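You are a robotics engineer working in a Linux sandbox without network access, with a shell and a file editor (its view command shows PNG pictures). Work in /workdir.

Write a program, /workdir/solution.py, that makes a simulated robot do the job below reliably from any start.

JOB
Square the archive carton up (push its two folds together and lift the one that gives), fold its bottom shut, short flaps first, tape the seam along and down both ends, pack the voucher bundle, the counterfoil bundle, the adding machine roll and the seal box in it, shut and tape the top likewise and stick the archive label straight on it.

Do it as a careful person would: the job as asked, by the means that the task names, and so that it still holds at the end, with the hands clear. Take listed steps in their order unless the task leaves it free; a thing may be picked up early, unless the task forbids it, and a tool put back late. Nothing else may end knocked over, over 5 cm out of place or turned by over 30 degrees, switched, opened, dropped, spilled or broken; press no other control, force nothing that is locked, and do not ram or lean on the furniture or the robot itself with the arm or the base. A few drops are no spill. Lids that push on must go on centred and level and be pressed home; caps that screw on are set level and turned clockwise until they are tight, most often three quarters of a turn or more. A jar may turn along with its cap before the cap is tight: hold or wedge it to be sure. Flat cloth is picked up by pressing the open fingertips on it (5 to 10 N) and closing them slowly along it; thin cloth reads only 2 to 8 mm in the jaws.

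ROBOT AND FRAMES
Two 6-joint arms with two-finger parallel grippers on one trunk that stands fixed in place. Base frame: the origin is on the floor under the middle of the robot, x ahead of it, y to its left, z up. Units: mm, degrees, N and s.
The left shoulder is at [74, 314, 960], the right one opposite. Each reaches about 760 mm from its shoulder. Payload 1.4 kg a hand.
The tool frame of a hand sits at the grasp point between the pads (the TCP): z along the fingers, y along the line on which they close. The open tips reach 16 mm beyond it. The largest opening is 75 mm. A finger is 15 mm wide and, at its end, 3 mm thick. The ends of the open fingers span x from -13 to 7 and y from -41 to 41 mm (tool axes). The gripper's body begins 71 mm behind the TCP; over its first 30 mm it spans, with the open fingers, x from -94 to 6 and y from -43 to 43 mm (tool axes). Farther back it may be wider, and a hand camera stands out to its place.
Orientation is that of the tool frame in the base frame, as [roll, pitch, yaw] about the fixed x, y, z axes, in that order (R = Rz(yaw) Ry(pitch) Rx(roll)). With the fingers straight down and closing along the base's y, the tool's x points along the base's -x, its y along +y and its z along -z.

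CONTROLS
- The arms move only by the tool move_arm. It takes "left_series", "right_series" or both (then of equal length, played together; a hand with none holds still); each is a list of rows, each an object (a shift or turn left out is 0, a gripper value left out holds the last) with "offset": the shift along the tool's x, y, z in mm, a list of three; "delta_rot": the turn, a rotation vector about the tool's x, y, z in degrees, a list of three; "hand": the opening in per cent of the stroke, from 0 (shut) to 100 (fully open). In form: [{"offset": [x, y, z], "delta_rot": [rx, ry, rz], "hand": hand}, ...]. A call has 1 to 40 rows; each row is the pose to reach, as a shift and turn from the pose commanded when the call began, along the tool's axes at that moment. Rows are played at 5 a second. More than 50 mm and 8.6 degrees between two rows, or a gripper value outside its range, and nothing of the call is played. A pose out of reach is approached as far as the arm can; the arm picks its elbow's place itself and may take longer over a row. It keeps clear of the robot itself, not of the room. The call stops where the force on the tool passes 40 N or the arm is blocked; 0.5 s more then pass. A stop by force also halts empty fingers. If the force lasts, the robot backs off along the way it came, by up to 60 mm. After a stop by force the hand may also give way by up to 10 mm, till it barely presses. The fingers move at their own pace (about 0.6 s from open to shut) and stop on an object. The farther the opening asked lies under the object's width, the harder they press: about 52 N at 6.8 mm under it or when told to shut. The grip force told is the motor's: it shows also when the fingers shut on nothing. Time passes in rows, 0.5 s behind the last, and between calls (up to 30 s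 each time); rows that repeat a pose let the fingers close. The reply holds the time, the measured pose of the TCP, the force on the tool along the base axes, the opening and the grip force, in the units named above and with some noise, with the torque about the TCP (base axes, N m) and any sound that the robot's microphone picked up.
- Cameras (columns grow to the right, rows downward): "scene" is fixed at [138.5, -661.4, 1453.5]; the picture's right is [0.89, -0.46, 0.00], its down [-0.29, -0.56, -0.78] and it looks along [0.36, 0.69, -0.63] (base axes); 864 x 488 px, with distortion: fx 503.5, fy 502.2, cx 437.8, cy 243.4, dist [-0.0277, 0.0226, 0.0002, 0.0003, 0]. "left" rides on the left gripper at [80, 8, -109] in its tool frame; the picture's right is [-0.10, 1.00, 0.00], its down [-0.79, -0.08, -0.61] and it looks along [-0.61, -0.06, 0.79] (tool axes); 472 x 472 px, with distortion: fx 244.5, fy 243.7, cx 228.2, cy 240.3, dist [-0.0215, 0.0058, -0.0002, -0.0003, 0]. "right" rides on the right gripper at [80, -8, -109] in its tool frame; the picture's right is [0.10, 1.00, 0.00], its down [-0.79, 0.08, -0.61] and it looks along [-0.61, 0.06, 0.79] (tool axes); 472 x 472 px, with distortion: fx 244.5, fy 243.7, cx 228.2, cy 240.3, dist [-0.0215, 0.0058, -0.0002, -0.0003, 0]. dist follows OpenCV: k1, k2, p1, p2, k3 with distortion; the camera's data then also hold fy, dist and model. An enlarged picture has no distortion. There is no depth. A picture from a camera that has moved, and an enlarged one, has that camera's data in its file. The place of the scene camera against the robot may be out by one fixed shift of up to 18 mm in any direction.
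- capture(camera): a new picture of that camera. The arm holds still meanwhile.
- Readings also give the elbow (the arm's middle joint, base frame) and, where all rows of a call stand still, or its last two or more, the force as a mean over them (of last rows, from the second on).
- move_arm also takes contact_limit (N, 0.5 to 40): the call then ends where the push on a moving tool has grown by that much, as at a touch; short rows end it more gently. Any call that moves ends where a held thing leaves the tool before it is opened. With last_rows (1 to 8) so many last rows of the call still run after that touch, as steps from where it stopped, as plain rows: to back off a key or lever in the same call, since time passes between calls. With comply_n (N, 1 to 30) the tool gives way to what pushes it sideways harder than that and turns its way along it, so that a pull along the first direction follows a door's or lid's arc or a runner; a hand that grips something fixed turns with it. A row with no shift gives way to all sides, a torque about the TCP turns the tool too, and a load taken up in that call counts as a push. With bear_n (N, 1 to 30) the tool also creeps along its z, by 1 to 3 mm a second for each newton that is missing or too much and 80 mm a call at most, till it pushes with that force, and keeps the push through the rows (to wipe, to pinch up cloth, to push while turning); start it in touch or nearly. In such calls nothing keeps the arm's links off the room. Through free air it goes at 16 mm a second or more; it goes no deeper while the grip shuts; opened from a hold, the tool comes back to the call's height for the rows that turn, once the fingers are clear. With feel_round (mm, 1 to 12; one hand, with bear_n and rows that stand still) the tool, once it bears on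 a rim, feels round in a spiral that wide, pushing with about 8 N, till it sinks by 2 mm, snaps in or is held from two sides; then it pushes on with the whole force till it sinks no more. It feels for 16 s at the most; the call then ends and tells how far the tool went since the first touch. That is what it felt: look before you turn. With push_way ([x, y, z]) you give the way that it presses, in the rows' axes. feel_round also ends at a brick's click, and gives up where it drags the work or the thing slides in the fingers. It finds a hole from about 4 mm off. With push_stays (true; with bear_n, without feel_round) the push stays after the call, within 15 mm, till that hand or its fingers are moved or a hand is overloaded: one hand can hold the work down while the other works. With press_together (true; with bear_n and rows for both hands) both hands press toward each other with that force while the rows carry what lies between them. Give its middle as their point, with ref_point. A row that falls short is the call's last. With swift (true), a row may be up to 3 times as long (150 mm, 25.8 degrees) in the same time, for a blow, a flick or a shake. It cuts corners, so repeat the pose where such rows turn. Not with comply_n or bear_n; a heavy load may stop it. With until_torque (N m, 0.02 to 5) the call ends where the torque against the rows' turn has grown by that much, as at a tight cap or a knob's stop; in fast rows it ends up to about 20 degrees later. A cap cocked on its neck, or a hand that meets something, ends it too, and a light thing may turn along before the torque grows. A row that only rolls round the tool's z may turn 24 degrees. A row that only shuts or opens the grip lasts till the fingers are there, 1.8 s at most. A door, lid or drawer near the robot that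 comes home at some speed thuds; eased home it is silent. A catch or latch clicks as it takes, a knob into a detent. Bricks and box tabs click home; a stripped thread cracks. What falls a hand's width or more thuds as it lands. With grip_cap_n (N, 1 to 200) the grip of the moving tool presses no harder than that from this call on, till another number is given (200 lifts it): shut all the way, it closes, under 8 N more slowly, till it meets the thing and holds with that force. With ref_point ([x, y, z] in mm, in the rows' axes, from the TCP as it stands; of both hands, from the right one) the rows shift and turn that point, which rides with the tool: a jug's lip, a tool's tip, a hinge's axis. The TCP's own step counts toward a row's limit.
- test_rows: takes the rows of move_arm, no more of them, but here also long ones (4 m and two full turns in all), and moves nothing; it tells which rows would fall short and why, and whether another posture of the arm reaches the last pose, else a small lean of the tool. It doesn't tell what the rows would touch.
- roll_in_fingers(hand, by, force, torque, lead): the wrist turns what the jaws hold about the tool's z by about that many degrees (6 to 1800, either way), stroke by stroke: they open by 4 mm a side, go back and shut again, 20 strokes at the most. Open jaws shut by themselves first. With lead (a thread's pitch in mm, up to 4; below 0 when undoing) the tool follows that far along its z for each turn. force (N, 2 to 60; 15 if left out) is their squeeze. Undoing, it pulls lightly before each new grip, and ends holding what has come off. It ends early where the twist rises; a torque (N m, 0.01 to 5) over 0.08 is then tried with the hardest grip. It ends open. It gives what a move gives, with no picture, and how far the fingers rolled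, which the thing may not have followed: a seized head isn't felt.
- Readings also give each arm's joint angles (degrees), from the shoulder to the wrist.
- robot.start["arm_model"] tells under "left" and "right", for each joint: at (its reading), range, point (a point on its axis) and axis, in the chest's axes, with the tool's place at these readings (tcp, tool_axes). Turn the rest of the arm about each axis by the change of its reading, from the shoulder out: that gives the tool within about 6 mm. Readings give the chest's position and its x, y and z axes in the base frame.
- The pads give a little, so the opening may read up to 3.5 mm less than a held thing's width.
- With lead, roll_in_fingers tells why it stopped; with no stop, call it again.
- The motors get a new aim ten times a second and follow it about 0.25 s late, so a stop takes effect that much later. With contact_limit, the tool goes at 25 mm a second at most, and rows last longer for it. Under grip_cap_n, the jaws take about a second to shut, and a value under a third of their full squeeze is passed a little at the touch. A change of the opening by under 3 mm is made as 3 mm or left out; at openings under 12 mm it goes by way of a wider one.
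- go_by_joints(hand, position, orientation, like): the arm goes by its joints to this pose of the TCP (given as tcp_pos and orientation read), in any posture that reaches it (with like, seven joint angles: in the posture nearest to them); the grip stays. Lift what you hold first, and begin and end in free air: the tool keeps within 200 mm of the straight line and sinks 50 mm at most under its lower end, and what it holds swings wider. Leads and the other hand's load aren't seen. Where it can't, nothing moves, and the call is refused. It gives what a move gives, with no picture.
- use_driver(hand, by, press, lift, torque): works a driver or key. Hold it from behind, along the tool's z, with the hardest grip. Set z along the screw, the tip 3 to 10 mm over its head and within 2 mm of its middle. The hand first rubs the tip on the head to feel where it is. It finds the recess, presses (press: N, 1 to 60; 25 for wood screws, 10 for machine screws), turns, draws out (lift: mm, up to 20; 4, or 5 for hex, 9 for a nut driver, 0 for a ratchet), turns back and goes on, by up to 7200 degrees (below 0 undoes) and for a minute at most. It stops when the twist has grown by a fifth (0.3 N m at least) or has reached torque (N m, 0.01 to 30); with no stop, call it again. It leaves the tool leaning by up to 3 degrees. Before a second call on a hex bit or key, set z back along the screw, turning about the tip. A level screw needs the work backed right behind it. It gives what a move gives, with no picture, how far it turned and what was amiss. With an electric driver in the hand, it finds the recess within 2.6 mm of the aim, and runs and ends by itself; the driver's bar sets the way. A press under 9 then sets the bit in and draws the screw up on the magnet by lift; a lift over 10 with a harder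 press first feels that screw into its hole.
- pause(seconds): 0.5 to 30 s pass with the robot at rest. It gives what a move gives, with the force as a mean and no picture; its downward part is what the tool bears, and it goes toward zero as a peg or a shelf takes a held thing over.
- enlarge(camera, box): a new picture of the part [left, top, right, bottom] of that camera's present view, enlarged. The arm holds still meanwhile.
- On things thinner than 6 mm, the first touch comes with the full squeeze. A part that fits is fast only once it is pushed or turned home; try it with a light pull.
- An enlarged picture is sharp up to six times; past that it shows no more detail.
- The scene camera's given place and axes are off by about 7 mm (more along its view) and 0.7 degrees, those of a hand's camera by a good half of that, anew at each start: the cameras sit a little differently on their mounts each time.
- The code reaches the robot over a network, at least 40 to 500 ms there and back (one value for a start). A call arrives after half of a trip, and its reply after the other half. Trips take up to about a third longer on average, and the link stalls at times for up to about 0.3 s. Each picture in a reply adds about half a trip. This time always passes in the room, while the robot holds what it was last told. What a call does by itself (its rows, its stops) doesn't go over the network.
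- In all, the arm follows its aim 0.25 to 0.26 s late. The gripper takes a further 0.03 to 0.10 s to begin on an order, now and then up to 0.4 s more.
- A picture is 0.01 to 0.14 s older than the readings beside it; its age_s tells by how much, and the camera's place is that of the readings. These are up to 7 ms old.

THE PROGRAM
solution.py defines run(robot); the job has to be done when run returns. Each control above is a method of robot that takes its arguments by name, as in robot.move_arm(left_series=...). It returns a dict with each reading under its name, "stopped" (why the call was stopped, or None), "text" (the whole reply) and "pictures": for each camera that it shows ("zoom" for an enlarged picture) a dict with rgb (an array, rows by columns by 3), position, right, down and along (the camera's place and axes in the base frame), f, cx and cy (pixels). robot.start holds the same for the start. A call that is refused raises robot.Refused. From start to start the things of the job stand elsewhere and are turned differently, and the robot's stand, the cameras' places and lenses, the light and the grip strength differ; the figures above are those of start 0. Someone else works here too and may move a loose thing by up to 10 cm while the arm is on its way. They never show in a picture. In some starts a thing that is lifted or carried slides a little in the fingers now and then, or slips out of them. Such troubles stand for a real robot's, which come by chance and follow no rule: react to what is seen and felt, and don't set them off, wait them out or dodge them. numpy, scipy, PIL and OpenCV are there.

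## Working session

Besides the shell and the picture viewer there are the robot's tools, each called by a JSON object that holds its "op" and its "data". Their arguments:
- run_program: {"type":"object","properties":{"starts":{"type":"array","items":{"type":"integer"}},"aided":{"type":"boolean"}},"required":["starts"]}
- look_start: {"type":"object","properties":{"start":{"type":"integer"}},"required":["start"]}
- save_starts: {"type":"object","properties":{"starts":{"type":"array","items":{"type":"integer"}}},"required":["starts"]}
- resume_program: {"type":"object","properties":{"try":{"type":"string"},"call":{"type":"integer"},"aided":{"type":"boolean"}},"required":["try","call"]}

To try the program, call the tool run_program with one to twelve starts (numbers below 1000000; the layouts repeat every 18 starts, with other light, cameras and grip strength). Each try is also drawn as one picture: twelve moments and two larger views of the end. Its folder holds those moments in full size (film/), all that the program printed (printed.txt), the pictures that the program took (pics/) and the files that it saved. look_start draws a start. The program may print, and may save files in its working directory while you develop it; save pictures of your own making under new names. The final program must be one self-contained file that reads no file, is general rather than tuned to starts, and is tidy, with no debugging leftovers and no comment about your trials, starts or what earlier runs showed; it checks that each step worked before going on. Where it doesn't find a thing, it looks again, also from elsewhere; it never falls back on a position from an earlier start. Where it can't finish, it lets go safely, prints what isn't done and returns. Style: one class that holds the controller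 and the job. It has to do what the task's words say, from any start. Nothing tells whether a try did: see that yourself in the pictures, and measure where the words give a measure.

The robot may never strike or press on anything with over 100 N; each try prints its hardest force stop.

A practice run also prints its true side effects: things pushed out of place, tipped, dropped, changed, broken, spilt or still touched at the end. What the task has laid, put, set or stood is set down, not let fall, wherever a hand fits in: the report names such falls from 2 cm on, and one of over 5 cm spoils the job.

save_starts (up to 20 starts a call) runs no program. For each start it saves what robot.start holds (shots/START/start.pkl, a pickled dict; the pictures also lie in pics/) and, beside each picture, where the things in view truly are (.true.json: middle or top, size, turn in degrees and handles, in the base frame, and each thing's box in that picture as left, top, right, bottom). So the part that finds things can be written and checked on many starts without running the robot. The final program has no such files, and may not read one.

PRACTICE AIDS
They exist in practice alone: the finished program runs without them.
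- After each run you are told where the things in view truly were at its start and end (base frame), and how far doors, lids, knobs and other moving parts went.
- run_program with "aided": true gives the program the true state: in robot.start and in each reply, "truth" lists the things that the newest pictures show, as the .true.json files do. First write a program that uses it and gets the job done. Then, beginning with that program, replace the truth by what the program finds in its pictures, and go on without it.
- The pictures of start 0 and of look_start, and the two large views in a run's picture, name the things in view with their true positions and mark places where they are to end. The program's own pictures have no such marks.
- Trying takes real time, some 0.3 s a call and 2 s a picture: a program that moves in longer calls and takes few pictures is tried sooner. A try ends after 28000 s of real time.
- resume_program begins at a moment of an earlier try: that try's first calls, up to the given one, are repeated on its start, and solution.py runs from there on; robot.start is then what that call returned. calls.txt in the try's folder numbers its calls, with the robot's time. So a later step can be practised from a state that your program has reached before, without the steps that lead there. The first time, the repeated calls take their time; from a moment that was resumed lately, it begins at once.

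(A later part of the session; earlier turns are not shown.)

```bash
cd /workdir; ls; ls src dev; wc -l src/*.py dev/*.py
```

```text
all_scenes.png
dev
pics
runs
sheet.png
shots
solution.py
src
start0
dev:
__pycache__
ba.py
ba2.py
base.py
build.sh
cal.py
cal16.pkl
cal2.py
cal3.py
cal_16.pkl
design.py
dry.py
job.py
kin.py
opt.py
res.sh
sfm.py
sheet.py
short.sh
steps.py
table.py
true16.pkl
vis.py
wrap.py

src:
a_head.py
b_motion.py
z_tail.py
   170 src/a_head.py
   381 src/b_motion.py
     3 src/z_tail.py
    33 dev/ba.py
    50 dev/ba2.py
   220 dev/base.py
    32 dev/cal.py
    18 dev/cal2.py
    37 dev/cal3.py
    46 dev/design.py
     8 dev/dry.py
   554 dev/job.py
    81 dev/kin.py
    24 dev/opt.py
    49 dev/sfm.py
    14 dev/sheet.py
   278 dev/steps.py
    12 dev/table.py
    75 dev/vis.py
    66 dev/wrap.py
  2151 total
```

```bash
cd /workdir; cat src/a_head.py; cat src/z_tail.py; cat dev/build.sh; cat dev/wrap.py; cat solution.py
```

```text
"""Erect, pack, tape and label the archive carton with two soft arms.

Units are mm, degrees and N. A pose is a 4 x 4 matrix in the base frame. The carton's frame
stands on the desk under its middle, with y along its length.
"""
import itertools
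from types import SimpleNamespace

import cv2
import numpy as np
from scipy.ndimage import map_coordinates
from scipy.spatial.transform import Rotation

HANDS = ('left', 'right')
SIDE = {'left': 1, 'right': -1}
OTHER = {'left': 'right', 'right': 'left'}

# Arm: degrees per N m that the servos give and that the links bend unseen by the readings.
GIVE = np.degrees(1 / np.array([80, 80, 80, 12, 10.5, 10]))
FLEX = np.array([0, .06, .08, .3, .6, 0])
POSTURES = ([0, 40, 90, 0, 90, 0], [0, 40, 90, 0, 90, 90], [0, 40, 90, 0, 90, -90],
            [0, 60, 60, -40, 30, 0], [0, 60, 60, -40, 150, 0])
# Postures of the right arm from which it sees the desk; the left arm mirrors them.
SURVEY = ([41, -14, 87, 79, 117, 90], [-42, 39, 85, 84, 28, 90], [-53, 19, 109, 81, 27, 58],
          [64, -18, 131, 76, 154, -42], [-7, 9, 148, -65, 55, -53], [-54, -23, 104, 68, 26, -90],
          [-20, 20, 103, 79, 35, -111], [5, 20, 95, 62, 90, 0])
# Balls (x, y, z, radius) that fill a finger and the gripper's body, in the tool frame.
FINGER = np.array([[2, 0, 11, 4], [0, 0, -2, 7], [-2, 0, -18, 9], [-20, 0, -16, 7], [-4, 0, -38, 11],
                   [-26, 0, -38, 11], [-46, 0, -38, 9], [-70, 0, -54, 11]], float)
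PALM = np.array([[x, y, -77, 17] for x in (-77, -43, -9) for y in (-28, 0, 28)]
                + [[-44, 0, z, 30] for z in (-110, -140, -170)] + [[-44, y, -108, 12] for y in (-38, 38)]
                + [[84, 0, -116, 20], [55, 0, -116, 10], [30, 0, -118, 10], [5, 0, -120, 10]], float)

DESK = 750
LEAFLET_LEAN = 36


def vec(*values):
    return np.array(values, float)


def unit(v):
    v = np.asarray(v, float)
    return v / np.linalg.norm(v, axis=-1, keepdims=True)


def cross(a, b):
    return vec(a[1] * b[2] - a[2] * b[1], a[2] * b[0] - a[0] * b[2], a[0] * b[1] - a[1] * b[0])


def sin(degrees):
    return np.sin(np.radians(degrees))


def cos(degrees):
    return np.cos(np.radians(degrees))


def rot(x=0., y=0., z=0.):
    """The rotation matrix of a rotation vector."""
    return cv2.Rodrigues(np.radians(vec(x, y, z)))[0]


def rotvec(matrix):
    v = vec(matrix[2, 1] - matrix[1, 2], matrix[0, 2] - matrix[2, 0], matrix[1, 0] - matrix[0, 1]) / 2
    sine, cosine = np.linalg.norm(v), (np.trace(matrix) - 1) / 2
    if cosine < -.99:
        return Rotation.from_matrix(matrix).as_rotvec(degrees=True)
    return np.degrees(v * (np.arctan2(sine, cosine) / sine if sine > 1e-12 else 1))


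def pose(rotation, position=(0, 0, 0), point=None):
    """The pose with this rotation whose own point (else its origin) lies at position."""
    result = np.eye(4)
    result[:3, :3], result[:3, 3] = rotation, position
    if point is not None:
        result[:3, 3] -= rotation @ vec(*point)
    return result


def frame(x=0., y=0., z=0., yaw=0.):
    return pose(rot(z=yaw), (x, y, z))


def nudge(six):
    return pose(rot(*six[:3]), six[3:6])


def inverse(p):
    return pose(p[:3, :3].T, -p[:3, 3] @ p[:3, :3])


def apply(p, points):
    return np.asarray(points, float) @ p[:3, :3].T + p[:3, 3]


def yaw_of(p):
    return np.degrees(np.arctan2(p[1, 0], p[0, 0]))


def shifted(p, x=0., y=0., z=0.):
    return frame(x, y, z) @ p


def backed(p, distance):
    """A tool pose drawn back along its fingers."""
    return p @ frame(z=-distance)


def turned(p, vector):
    """A pose turned about its own origin by a rotation vector in base axes."""
    return pose(rot(*vector) @ p[:3, :3], p[:3, 3])


def blend(a, b, t):
    turn = rot(*rotvec(a[:3, :3].T @ b[:3, :3]) * t)
    return pose(a[:3, :3] @ turn, a[:3, 3] * (1 - t) + b[:3, 3] * t)


def apart(a, b):
    """The distance and the angle between two poses."""
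    return vec(np.linalg.norm(a[:3, 3] - b[:3, 3]), np.linalg.norm(rotvec(a[:3, :3].T @ b[:3, :3])))


def facing(z, x):
    """The rotation with this z axis whose x axis is as near to x as can be."""
    z, x = unit(z), vec(*x)
    x = unit(x - z * (x @ z))
    return np.c_[x, cross(z, x), z]


def leaning(heading, lean, roll=0.):
    """Fingers that point down and, by the angle lean, toward heading; unrolled, the camera is below."""
    return rot(z=heading) @ rot(y=-lean) @ np.diag([-1., 1, -1]) @ rot(z=roll)


def both(function):
    return {hand: function(hand) for hand in HANDS}


def project(shot, points):
    """The pixels at which a picture shows points."""
    local = (np.asarray(points, float) - shot.pose[:3, 3]) @ shot.pose[:3, :3]
    depth = np.maximum(local[..., 2], 1e-3)
    x, y = np.clip(local[..., 0] / depth, -3, 3), np.clip(local[..., 1] / depth, -3, 3)
    k1, k2, p1, p2 = shot.dist[:4]
    r = x * x + y * y
    gain = 1 + k1 * r + k2 * r * r
    return np.stack([shot.lens[0, 2] + shot.lens[0, 0] * (x * gain + 2 * p1 * x * y + p2 * (r + 2 * x * x)),
                     shot.lens[1, 2] + shot.lens[1, 1] * (y * gain + p1 * (r + 2 * y * y) + 2 * p2 * x * y)], -1)


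def rectify(shot, image, plane, size, step):
    """An image of a picture as it looks on the xy plane of a pose, at step mm a pixel."""
    u, v = np.meshgrid(np.arange(0, size[0], step), np.arange(0, size[1], step))
    pixels = project(shot, apply(plane, np.stack([u, v, 0 * u], -1))).astype(np.float32)
    return cv2.remap(image, pixels[..., 0], pixels[..., 1], cv2.INTER_LINEAR)


def least_squares(errors, x, prior, sigma, scale, rounds):
    """Robust Gauss-Newton fit of errors(x), drawn toward a prior; also the errors that are left."""
    x, sigma = np.array(x, float), np.asarray(sigma, float)
    for _ in range(rounds):
        error = errors(x)
        slope = np.array([(errors(x + step) - error) / 1e-3 for step in 1e-3 * np.eye(len(x))])
        weighted = slope / (1 + (error / scale) ** 2)
        x -= np.linalg.solve(weighted @ slope.T + np.diag(sigma ** -2.), weighted @ error + (x - prior) / sigma ** 2)
    return x, errors(x)



def run(robot):
    CartonJob(robot).run()
#!/bin/bash
cat /workdir/src/[a-z]_*.py > /workdir/dev/job.py
"""dev wrapper: logging, truth, saved pictures, resume"""
import sys,os,pickle,copy,time,traceback
sys.path.insert(0,'/workdir/dev')
from job import *
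from PIL import Image
np.set_printoptions(suppress=True,linewidth=170,precision=1)
class Dev(CartonJob):
    def __init__(s,robot,resume=None):
        s.n=0; s.t=0; s.truth={}; s.logf=open('log.txt','w'); s.shots=[]; s.hist={}; s.t0=time.time()
        if resume:
            d=pickle.load(open(f'/workdir/runs/{resume[0]}/state.pkl','rb'))
            s.__dict__.update(d[resume[1]]); s.hist={k:v for k,v in d.items() if k<=resume[1]}; s.robot=robot; s.note(robot.start)
        else: super().__init__(robot)
    def log(s,*a): print(f'[{s.n} t={s.t:.0f} w={time.time()-s.t0:.0f}]',*a,file=s.logf,flush=True)
    def mark(s,tag=''):
        s.hist[s.n]=copy.deepcopy({k:v for k,v in s.__dict__.items() if k not in('robot','logf','hist','shots','t0')}); s.log('MARK',tag)
        pickle.dump(s.hist,open('state.pkl','wb'))
    def close(s):
        s.mark('END'); pickle.dump(s.shots,open('shots.pkl','wb'))
    def note(s,r):
        super().note(r); s.t=r.get('time',s.t)
        for t in r.get('truth') or []: s.truth[t['name'].replace('archive carton ','')]=dict(t,n=s.n)
    def call(s,name,**kw):
        s.n+=1
        try: r=super().call(name,**kw)
        except Exception as e: s.n-=1; s.log('REFUSED',name,e); raise
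        extra=[l for l in r['text'].split('\n') if not l.startswith(('left_','right_','time','chest','left joints','right joints','taken')) and 'times; it has' not in l and not l.startswith('stops so far')]
        if r['stopped'] or extra: s.log(name,'STOP' if r['stopped'] else '',extra or r['stopped'])
        return r
    def read_picture(s,camera,picture):
        p=super().read_picture(camera,picture); p.n=s.n; p.truth=copy.deepcopy(s.truth); s.shots.append(p); return p
    def status(s,tag='',hs=HANDS):
        for h in ([hs] if isinstance(hs,str) else hs):
            a=s.arms[h]; s.log(tag,h[0],'p',s.where(h)[:3,3],'lag',s.goal(h)[:3,3]-s.where(h)[:3,3],round(apart(s.goal(h),s.where(h))[1],1),'F',a.force,'op',a.opening)
    def angles(s,tag=''):
        t=s.truth.get('archive carton',{})
        s.log(tag,'carton',t.get('centre'),t.get('yaw'),t.get('tilt'),t.get('n'),' '.join(k.replace(' flap','').replace(' bottom','B').replace(' top','T').replace(' wall','W')+'=%d'%v['now']+('' if v['n']==s.n else '?') for k,v in sorted(s.truth.items()) if 'now' in v and 'drawer' not in k))
class Fake:
    """dry run: perfect arms, blank pictures"""
    class Refused(Exception): pass
    def __init__(s,start=16):
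        s.start=pickle.load(open(f'/workdir/shots/{start}/start.pkl','rb')); s.pics=s.start['pictures']; s.k=CartonJob(s); s.t=0
        s.q=both(lambda h:s.k.arms[h].q); s.op=both(lambda h:75.); s.cmd=both(lambda h:s.k.arms[h].command)
        s.told=both(lambda h:s.k.read_picture(h,s.pics[h]).told)
        for a in s.k.arms.values(): a.flex=0
    def rep(s):
        r={'stopped':None,'text':'time','time':s.t,'pictures':{}}
        for h in HANDS: r.update({h+'_tcp_pos':0,h+'_joint angles':np.insert(s.q[h],2,0),h+'_wrist_force':[0,0,0],h+'_opening':s.op[h]})
        return r
    def move_arm(s,**kw):
        for h in HANDS:
            if h+'_series' in kw:
                prev=M0=s.cmd[h]; n=len(kw[h+'_series']); assert n<=40
                for row in kw[h+'_series']:
                    cur=M0@pose(rot(*row['delta_rot']),row['offset']); g=apart(prev,cur); prev=cur; assert g[0]<=50 and g[1]<=8.6,g
                    s.q[h]=s.k.inverse_kinematics(h,cur,s.q[h])[0]; s.op[h]=row.get('hand',s.op[h]/.75)*.75
                s.cmd[h]=cur
        s.t+=n/5+.8
        return s.rep()
    def go_by_joints(s,hand,position,orientation,like):
        s.cmd[hand]=pose(Rotation.from_euler('xyz',orientation,degrees=True).as_matrix(),position); return s.rep()
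    def pause(s,seconds): s.t+=seconds; return s.rep()
    def capture(s,camera):
        C=s.k.read_pose(camera,s.q[camera])@s.told[camera]; s.t+=.5
        return {'stopped':None,'text':'taken','pictures':{camera:dict(s.pics[camera],position=C[:3,3],right=C[:3,0],down=C[:3,1],along=C[:3,2])}}
    def enlarge(s,camera,box): s.t+=.5; return {'stopped':None,'text':'taken','pictures':{'zoom':s.pics[camera]}}
import sys
sys.path.insert(0,'/workdir/dev')
from wrap import *
def run(robot):
    c=Dev(robot); cap=c.capture
    def capture(h):
        c.status('view',h); return cap(h)
    try:
        c.capture=capture; c.survey(); del c.capture
    finally: c.close()
```

```bash
cd /workdir; cat src/b_motion.py
```

```text
class CartonJob:
    """The controller of both arms, their eyes and the job. A step that goes wrong raises RuntimeError."""

    def __init__(self, robot):
        self.robot = robot
        self.arms = both(lambda hand: self.read_model(robot.start, hand))
        self.scene = SimpleNamespace(mount=np.eye(4), shot=None)
        self.obstacles = {}
        self.heard = ''
        self.note(robot.start)
        for hand in HANDS:
            self.adopt(hand)
        self.scene.shot = self.read_picture('scene', robot.start['pictures']['scene'])

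    # ------------------------------------------------------------------ the arms' model

    @staticmethod
    def read_model(start, hand):
        model, joints, chest = start['arm_model'][hand], [0, 1, 3, 4, 5, 6], vec(*start['chest position'])
        u, _, vt = np.linalg.svd(np.array(model['tool_axes']).T)
        return SimpleNamespace(
            zero=np.array(model['at'])[joints], limits=np.array(model['range'])[joints].T,
            points=np.array(model['point'])[joints] + chest, axes=unit(np.array(model['axis'])[joints]),
            tool=pose(u @ vt, model['tcp'] + chest), offsets=np.zeros(6), base=np.zeros(3), flex=1.,
            mount=np.eye(4), weight=0., weight_at=np.zeros(3), contact=vec(0, 0, 12), load=np.zeros((0, 4)))

    def links(self, hand, q):
        """How each link has moved from the model's posture."""
        arm, link, links = self.arms[hand], np.eye(4), []
        for axis, point, angle in zip(arm.axes, arm.points, q - arm.zero):
            link = link @ pose(rot(*axis * angle), point, point)
            links.append(link)
        return links

    def read_pose(self, hand, q):
        """The tool's pose as the robot reads it at these joint angles."""
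        return self.links(hand, q)[-1] @ self.arms[hand].tool

    def sag(self, hand, q):
        """The angles by which the links bend under their own weight."""
        arm, links = self.arms[hand], self.links(hand, q)
        centres = np.vstack([(arm.points[1:4] + arm.points[2:5]) / 2, arm.points[5],
                             arm.points[5] + 50 * arm.tool[:3, 2]])
        torque, moment, mass = np.zeros(6), np.zeros(3), 0
        for i, link_mass in ((5, .7), (4, .4), (3, .45), (2, 1.), (1, 1.5)):
            moment, mass = moment + link_mass * apply(links[i], centres[i - 1]), mass + link_mass
            lever = (moment - mass * apply(links[i], arm.points[i])) / 1000
            torque[i] = cross(lever, (0, 0, -9.81)) @ (links[i][:3, :3] @ arm.axes[i])
        return FLEX * torque

    def bend(self, hand, q):
        return self.arms[hand].offsets + self.arms[hand].flex * self.sag(hand, q)

    def true_pose(self, hand, q):
        return shifted(self.read_pose(hand, q + self.bend(hand, q)), *self.arms[hand].base)

    def jacobian(self, hand, q, point=(0, 0, 0)):
        """The tool's pose, and how a point of it shifts (m) and turns for a radian of each joint."""
        arm, links = self.arms[hand], self.links(hand, q)
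        tool = links[-1] @ arm.tool
        place, columns = apply(tool, point), []
        for link, axis, on_axis in zip(links, arm.axes, arm.points):
            axis = link[:3, :3] @ axis
            columns.append([*cross(axis, place - apply(link, on_axis)) / 1000, *axis])
        return tool, np.array(columns).T

    def inverse_kinematics(self, hand, target, q, rounds=30):
        """The joint angles near q that put the tool truly at target, and by how much they miss it."""
        arm, q = self.arms[hand], np.array(q, float)
        for i in range(rounds):
            if i < 2 or i % 3 == 0:
                bend = self.bend(hand, q)
            tool, slope = self.jacobian(hand, q + bend)
            slope *= vec(1000, 1000, 1000, 200, 200, 200)[:, None]
            error = np.r_[target[:3, 3] - arm.base - tool[:3, 3],
                          200 * np.radians(rotvec(target[:3, :3] @ tool[:3, :3].T))]
            if np.linalg.norm(error) < .05:
                break
            step = np.degrees(np.linalg.solve(slope.T @ slope + 4 * np.eye(6), slope.T @ error))
            q = np.clip(q + step * min(1, 25 / abs(step).max()), *arm.limits)
        return q, np.linalg.norm(error)

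    def posture(self, hand, target, spare=0.):
        """Joint angles for a pose, spare degrees inside their limits, or None."""
        arm = self.arms[hand]
        reach = target[:3, 3] - arm.points[0]
        heading = vec(-np.degrees(np.arctan2(reach[1], reach[0])), 0, 0, 0, 0, 0)
        for seed in (arm.goal_q, *(heading + p for p in POSTURES)):
            q, miss = self.inverse_kinematics(hand, target, seed, 20)
            if miss < 1 and min(*q - arm.limits[0], *arm.limits[1] - q) >= spare:
                return q
        return None

    def eased(self, hand, target, spare=1.5):
        """The pose, with its fingers tilted away from the shoulder no more than the arm needs."""
        outward = unit((target[:3, 3] - self.arms[hand].points[0]) * (1, 1, 0))
        for tilt in range(0, 50, 2):
            result = turned(target, cross(outward, (0, 0, tilt)))
            if self.posture(hand, result, spare) is not None:
                return result
        raise RuntimeError(f'the {hand} hand cannot reach {target[:3, 3].round()}')

    def balls(self, hand, q, opening=None):
        """Balls that fill the arm and what it holds; those of the two fingers come first."""
        arm = self.arms[hand]
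        links = self.links(hand, q + arm.offsets)
        opening = arm.opening if opening is None else opening
        spread = np.outer(opening / 2 + .6 * FINGER[:, 3], (0, 1, 0, 0))
        tool = np.vstack([FINGER + spread, FINGER - spread, PALM, arm.load])
        tool[:, :3] = apply(links[-1] @ arm.tool, tool[:, :3])
        _, shoulder, elbow, wrist, knuckle, _ = map(apply, links, arm.points)
        housing = elbow + 50 * cross(unit(wrist - elbow), links[2][:3, :3] @ arm.axes[2])
        balls = np.vstack([tool, [*knuckle, 40], [*knuckle - 40 * links[4][:3, :3] @ arm.axes[4], 38],
                           np.c_[np.linspace(housing, wrist, 6), [74, 72, 60, 50, 44, 42]],
                           np.c_[np.linspace(shoulder, elbow, 5), [48, 48, 46, 52, 70]]])
        return balls + (*arm.base, 0)

    def add_obstacle(self, name, centre, size):
        self.obstacles[name] = (centre, vec(*size) / 2)

    def clearance(self, balls, others=None):
        """The least room between these balls and the obstacles or other balls."""
        room = 999
        for centre, half in self.obstacles.values():
            outside = abs((balls[:, :3] - centre[:3, 3]) @ centre[:3, :3]) - half
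            distance = np.linalg.norm(np.maximum(outside, 0), axis=1) + np.minimum(outside.max(1), 0)
            room = min(room, (distance - balls[:, 3]).min())
        if others is not None:
            distance = np.linalg.norm(balls[:, None, :3] - others[None, :, :3], axis=2)
            room = min(room, (distance - balls[:, 3:] - others[:, 3]).min())
        return room

    # ------------------------------------------------------------------ motion

    def call(self, control, **arguments):
        reply = getattr(self.robot, control)(**arguments)
        self.note(reply)
        return reply

    def note(self, reply):
        self.heard += ''.join(line for line in reply['text'].split('\n') if line.startswith('heard'))
        for hand, arm in self.arms.items():
            if hand + '_tcp_pos' in reply:
                arm.q = np.array(reply[hand + '_joint angles'])[[0, 1, 3, 4, 5, 6]]
                arm.opening, arm.force = reply[hand + '_opening'], vec(*reply[hand + '_wrist_force'])

    def where(self, hand):
        return self.true_pose(hand, self.arms[hand].q)

    def goal(self, hand):
        return self.true_pose(hand, self.arms[hand].goal_q)

    def adopt(self, hand):
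        """Take the measured pose as the commanded one, as the robot does at a stop."""
        arm = self.arms[hand]
        arm.goal_q, arm.command, arm.exact = arm.q.copy(), self.read_pose(hand, arm.q), False
        arm.push, arm.trim, arm.next_trim = np.zeros(3), np.zeros(6), np.zeros(6)

    def anchor(self, hand):
        """In free air, give an absolute command, so that the commanded pose is known exactly."""
        arm = self.arms[hand]
        command = self.command(hand, arm.goal_q, np.zeros(3), np.zeros(6))
        angles = Rotation.from_matrix(command[:3, :3]).as_euler('xyz', degrees=True)
        try:
            self.call('go_by_joints', hand=hand, position=command[:3, 3].tolist(), orientation=angles.tolist(),
                      like=np.insert(arm.goal_q, 2, 0).tolist())
        except self.robot.Refused:
            return
        arm.command, arm.exact = command, True
        arm.push, arm.trim, arm.next_trim = np.zeros(3), np.zeros(6), np.zeros(6)

    def command(self, hand, q, push, trim):
        """The pose to command so that the soft arm, at q, carries its load and pushes with this force."""
        arm = self.arms[hand]
        torque = push @ self.jacobian(hand, q, arm.contact)[1][:3]
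        if arm.weight:
            torque += arm.weight * self.jacobian(hand, q, arm.weight_at)[1][2]
        return self.read_pose(hand, q + GIVE * torque + trim)

    def firm(self, hand, normal=None):
        """With the next move, make up for the arm's lag, except along the normal of what it touches."""
        arm = self.arms[hand]
        lag = arm.goal_q - arm.q
        if normal is not None:
            slope = normal @ self.jacobian(hand, arm.q, arm.contact)[1][:3]
            lag = lag - GIVE * slope * (slope @ lag) / (slope @ (GIVE * slope))
        most = GIVE * (8, 8, 8, 2, 2, 2)
        arm.next_trim = np.clip(arm.trim + .8 * lag, -most, most)

    def plan(self, ways, speed, spin, least):
        """The joint angles of each row along straight lines through the hands' waypoints."""
        count = max(map(len, ways.values()))
        ways = {hand: [self.goal(hand)] + way + way[-1:] * (count - len(way)) for hand, way in ways.items()}
        rows = {hand: [self.arms[hand].goal_q] for hand in ways}
        for i in range(count):
            length = max((apart(*way[i:i + 2]) * 5 / (speed, spin)).max() for way in ways.values())
            steps = max(least, int(np.ceil(length - 1e-3)))
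            for (hand, way), j in itertools.product(ways.items(), range(steps)):
                target = blend(way[i], way[i + 1], (j + 1) / steps)
                q, miss = self.inverse_kinematics(hand, target, rows[hand][-1])
                if miss > 12:
                    raise RuntimeError(f'the {hand} hand cannot reach {target[:3, 3].round()}')
                rows[hand].append(q)
        return rows

    def move(self, left=None, right=None, speed=200, spin=40, least=1, **options):
        """Move the hands along straight lines through true poses, one or a list of them for each."""
        ways = {hand: way if isinstance(way, list) else [way]
                for hand, way in zip(HANDS, (left, right)) if way is not None}
        self.play(self.plan(ways, speed, spin, least), **options)

    def play(self, rows, push=None, opening=None, hold=0, **options):
        """Play rows of joint angles. A hand's push (N) grows evenly on the way and stays after it."""
        states = {}
        for hand, angles in rows.items():
            arm = self.arms[hand]
            force = (push or {}).get(hand, arm.push)
            if not np.any(force) and np.any(arm.push):
                arm.next_trim = np.zeros(6)
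            states[hand] = np.c_[angles, np.linspace(np.r_[arm.push, arm.trim], np.r_[force, arm.next_trim],
                                                     len(angles))]
        steps = [both(lambda hand: (None, self.arms[hand].command))]
        for i in range(1, len(angles)):
            for parts in itertools.count(1):
                new = [{hand: (state, self.command(hand, *np.split(state, (6, 9))))
                        for hand, state in ((h, s[i - 1] + (s[i] - s[i - 1]) * t) for h, s in states.items())}
                       for t in np.linspace(0, 1, parts + 1)[1:]]
                if parts > 8 or all((apart(a[hand][1], b[hand][1]) < (49, 8.4)).all()
                                    for a, b in zip(steps[-1:] + new, new) for hand in rows):
                    break
            steps += new
        steps = steps[1:] + steps[-1:] * hold
        for chunk in np.array_split(steps, -(-len(steps) // 40)):
            series = {hand + '_series': [self.row(hand, step[hand][1], opening) for step in chunk] for hand in rows}
            stopped = self.call('move_arm', **series, **options)['stopped']
            if stopped:
                for hand in HANDS:
                    self.adopt(hand)
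                raise RuntimeError(stopped)
            for hand in rows:
                arm = self.arms[hand]
                (arm.goal_q, arm.push, arm.trim), arm.command = np.split(chunk[-1][hand][0], (6, 9)), chunk[-1][hand][1]

    def row(self, hand, command, opening):
        change = inverse(self.arms[hand].command) @ command
        row = {'offset': change[:3, 3].tolist(), 'delta_rot': rotvec(change[:3, :3]).tolist()}
        if opening and hand in opening:
            row['hand'] = float(np.clip(opening[hand] / .75, 0, 100))
        return row

    def grip(self, hand, opening, cap=200):
        """Open the fingers to so many mm, or shut them with a force of cap at most."""
        arm = self.arms[hand]
        self.call('move_arm', grip_cap_n=cap, **{hand + '_series': [self.row(hand, arm.command, {hand: opening})]})
        return arm.opening

    def route(self, hand, end, opening, others):
        """Postures that lead from the present one to end, clear of the obstacles and of other balls."""
        arm = self.arms[hand]
        ends = (arm.goal_q, end)
        rooms = [self.clearance(self.balls(hand, q, opening), others) for q in ends]

        def clear(way):
            return all(self.clearance(self.balls(hand, q, opening), others)
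                       >= min(18, *(room - 1 + abs(q - e).max() / 2 for room, e in zip(rooms, ends)))
                       for a, b in zip(way, way[1:]) for q in np.linspace(a, b, int(abs(b - a).max() / 3) + 2)[1:])

        def detours():
            yield []
            for d in (40, 80, 130, 190):
                up, back = ([self.inverse_kinematics(hand, away(self.true_pose(hand, q)), q)[0] for q in ends]
                            for away in (lambda p: shifted(p, -.2 * d, 0, d), lambda p: backed(p, .6 * d)))
                yield from (up[:1], up[1:], up, [back[0], up[1]], [up[0], back[1]], back)
            random = np.random.default_rng(0)
            for _ in range(300):
                spread = random.uniform(.3, 1.5) * vec(15, 25, 25, 25, 20, 15)
                yield [np.clip(random.normal(q, spread), arm.limits[0] + 3, arm.limits[1] - 3) for q in ends]

        for via in detours():
            if clear([ends[0], *via, end]):
                return np.array([ends[0], *via, end])
        raise RuntimeError(f'the {hand} hand finds no free way')

    def travel(self, left=None, right=None, opening=None):
        """Go through free air to a pose or a posture for each hand, together where there is room for it."""
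        ends = {hand: end if np.ndim(end) == 1 else self.posture(hand, end)
                for hand, end in zip(HANDS, (left, right)) if end is not None}
        if any(end is None for end in ends.values()):
            raise RuntimeError('a pose is out of reach')
        widths = both(lambda hand: max(self.arms[hand].opening, (opening or {}).get(hand, 0)))
        ways = {hand: self.route(hand, end, widths[hand],
                                 self.balls(OTHER[hand], ends.get(OTHER[hand], self.arms[OTHER[hand]].goal_q)))
                for hand, end in ends.items()}
        turns = {hand: np.r_[0, np.cumsum(abs(np.diff(way, axis=0)).max(1) + 1e-6)] for hand, way in ways.items()}
        count = int(max(turn[-1] for turn in turns.values()) / 7) + 3
        rows = {hand: np.array([np.interp(np.linspace(0, turn[-1], count), turn, joint) for joint in ways[hand].T]).T
                for hand, turn in turns.items()}
        if len(rows) == 2 and any(self.meet(*pair) for pair in zip(*rows.values())):
            order = sorted(HANDS, key=lambda hand: self.meet(**{hand: ends[hand]}))
            for hand in order:
                self.travel(opening=opening, **{hand: ends[hand]})
            return
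        self.play(rows, opening=opening, push={hand: np.zeros(3) for hand in rows})
        for hand in rows:
            if not self.arms[hand].exact and self.clearance(self.balls(hand, ends[hand])) > 12:
                self.anchor(hand)

    def meet(self, left=None, right=None):
        """Whether the arms touch each other in these postures, or else in their present ones."""
        a, b = (self.balls(hand, self.arms[hand].goal_q if q is None else q) for hand, q in zip(HANDS, (left, right)))
        return (np.linalg.norm(a[:, None, :3] - b[None, :, :3], axis=2) - a[:, 3:] - b[:, 3]).min() < 5

    # ------------------------------------------------------------------ pictures

    def read_picture(self, camera, picture):
        u, _, vt = np.linalg.svd(np.c_[picture['right'], picture['down'], picture['along']])
        lens = np.array([[picture['f'], 0, picture['cx']], [0, picture.get('fy', picture['f']), picture['cy']],
                         [0, 0, 1]])
        shot = SimpleNamespace(camera=camera, rgb=np.ascontiguousarray(picture['rgb']), lens=lens,
                               dist=vec(*picture.get('dist', [0] * 5)), told=pose(u @ vt, picture['position']),
                               q=both(lambda hand: self.arms[hand].q), free=None,
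                               opening=both(lambda hand: self.arms[hand].opening))
        if camera != 'scene':
            shot.told = inverse(self.read_pose(camera, shot.q[camera])) @ shot.told
        self.place_picture(shot)
        return shot

    def place_picture(self, shot):
        """Work out the camera's true pose, and which pixels the arms leave free."""
        free = np.ones(shot.rgb.shape[:2], np.uint8)
        if shot.camera == 'scene':
            shot.pose = shot.told @ self.scene.mount
        else:
            tool = self.true_pose(shot.camera, shot.q[shot.camera])
            shot.pose = tool @ shot.told @ self.arms[shot.camera].mount
            finger = np.array([(9, -3, 18), (-5, -3, 18), (9, 6, 18), (-5, 6, 18), (9, -3, -60), (9, 30, -60),
                               (-96, -3, -55), (-96, 24, -55)]) + (0, shot.opening[shot.camera] / 2, 0)
            body = list(itertools.product((-96, 9), (-53, 53), (-58, -135)))
            for part in (finger, finger * (1, -1, 1), body):
                outline = cv2.convexHull(project(shot, apply(tool, part)).round().astype(np.int32))
                cv2.fillConvexPoly(free, outline, 0)
        for hand in HANDS:
            balls = self.balls(hand, shot.q[hand], shot.opening[hand])
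            if hand == shot.camera:
                balls = balls[2 * len(FINGER) + len(PALM):]
            for ball in balls:
                sight = ball[:3] - shot.pose[:3, 3]
                if sight @ shot.pose[:3, 2] > .5 * np.linalg.norm(sight) > .6 * ball[3]:
                    axes = facing(sight, shot.pose[:3, 0] + .01)[:, :2].T * (1.15 * ball[3] + 4)
                    rim = ball[:3] + np.c_[cos(np.arange(0, 360, 30)), sin(np.arange(0, 360, 30))] @ axes
                    cv2.fillConvexPoly(free, np.clip(project(shot, rim), -9000, 9000).round().astype(np.int32), 0)
        shot.free = cv2.erode(free, np.ones((5, 5)), borderValue=0)

    def capture(self, hand):
        return self.read_picture(hand, self.call('capture', camera=hand)['pictures'][hand])

    def enlarge(self, centre, radius):
        """Pictures of a place by the scene camera: one, or none if it does not see the place."""
        shot = self.scene.shot
        self.place_picture(shot)
        size, pixel = shot.rgb.shape[1::-1], project(shot, centre)
        half = shot.lens[0, 0] * radius / np.linalg.norm(shot.pose[:3, 3] - centre)
        low, high = np.clip([pixel - half, pixel + half], 0, size).astype(int)
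        if min(high - low) < max(20, half / 2):
            return []
        reply = self.call('enlarge', camera='scene', box=[*low.tolist(), *high.tolist()])
        return [self.read_picture('scene', reply['pictures']['zoom'])]

    def survey(self):
        """Pictures of the desk from many postures, taken well above anything that stands on it."""
        self.add_obstacle('deck', frame(0, 0, 790), (300, 1000, 200))
        self.add_obstacle('desk', frame(650, 0, 750), (800, 2000, 200))
        self.add_obstacle('leaflet', pose(rot(y=LEAFLET_LEAN), (680, -75, 883)), (20, 720, 340))
        shots = []
        for i, q in enumerate(SURVEY):
            self.travel(vec(*q) * (-1, 1, 1, 1, -1, -1) + (0, 0, 0, 0, 180, 0), vec(*q), both(lambda hand: 0))
            shots += [self.capture(hand) for hand in HANDS]
            if i in (3, 5):
                shots += self.enlarge(vec(740, -70, 880), 300) + self.enlarge(vec(470, -90, 770), 520)
        return shots
```

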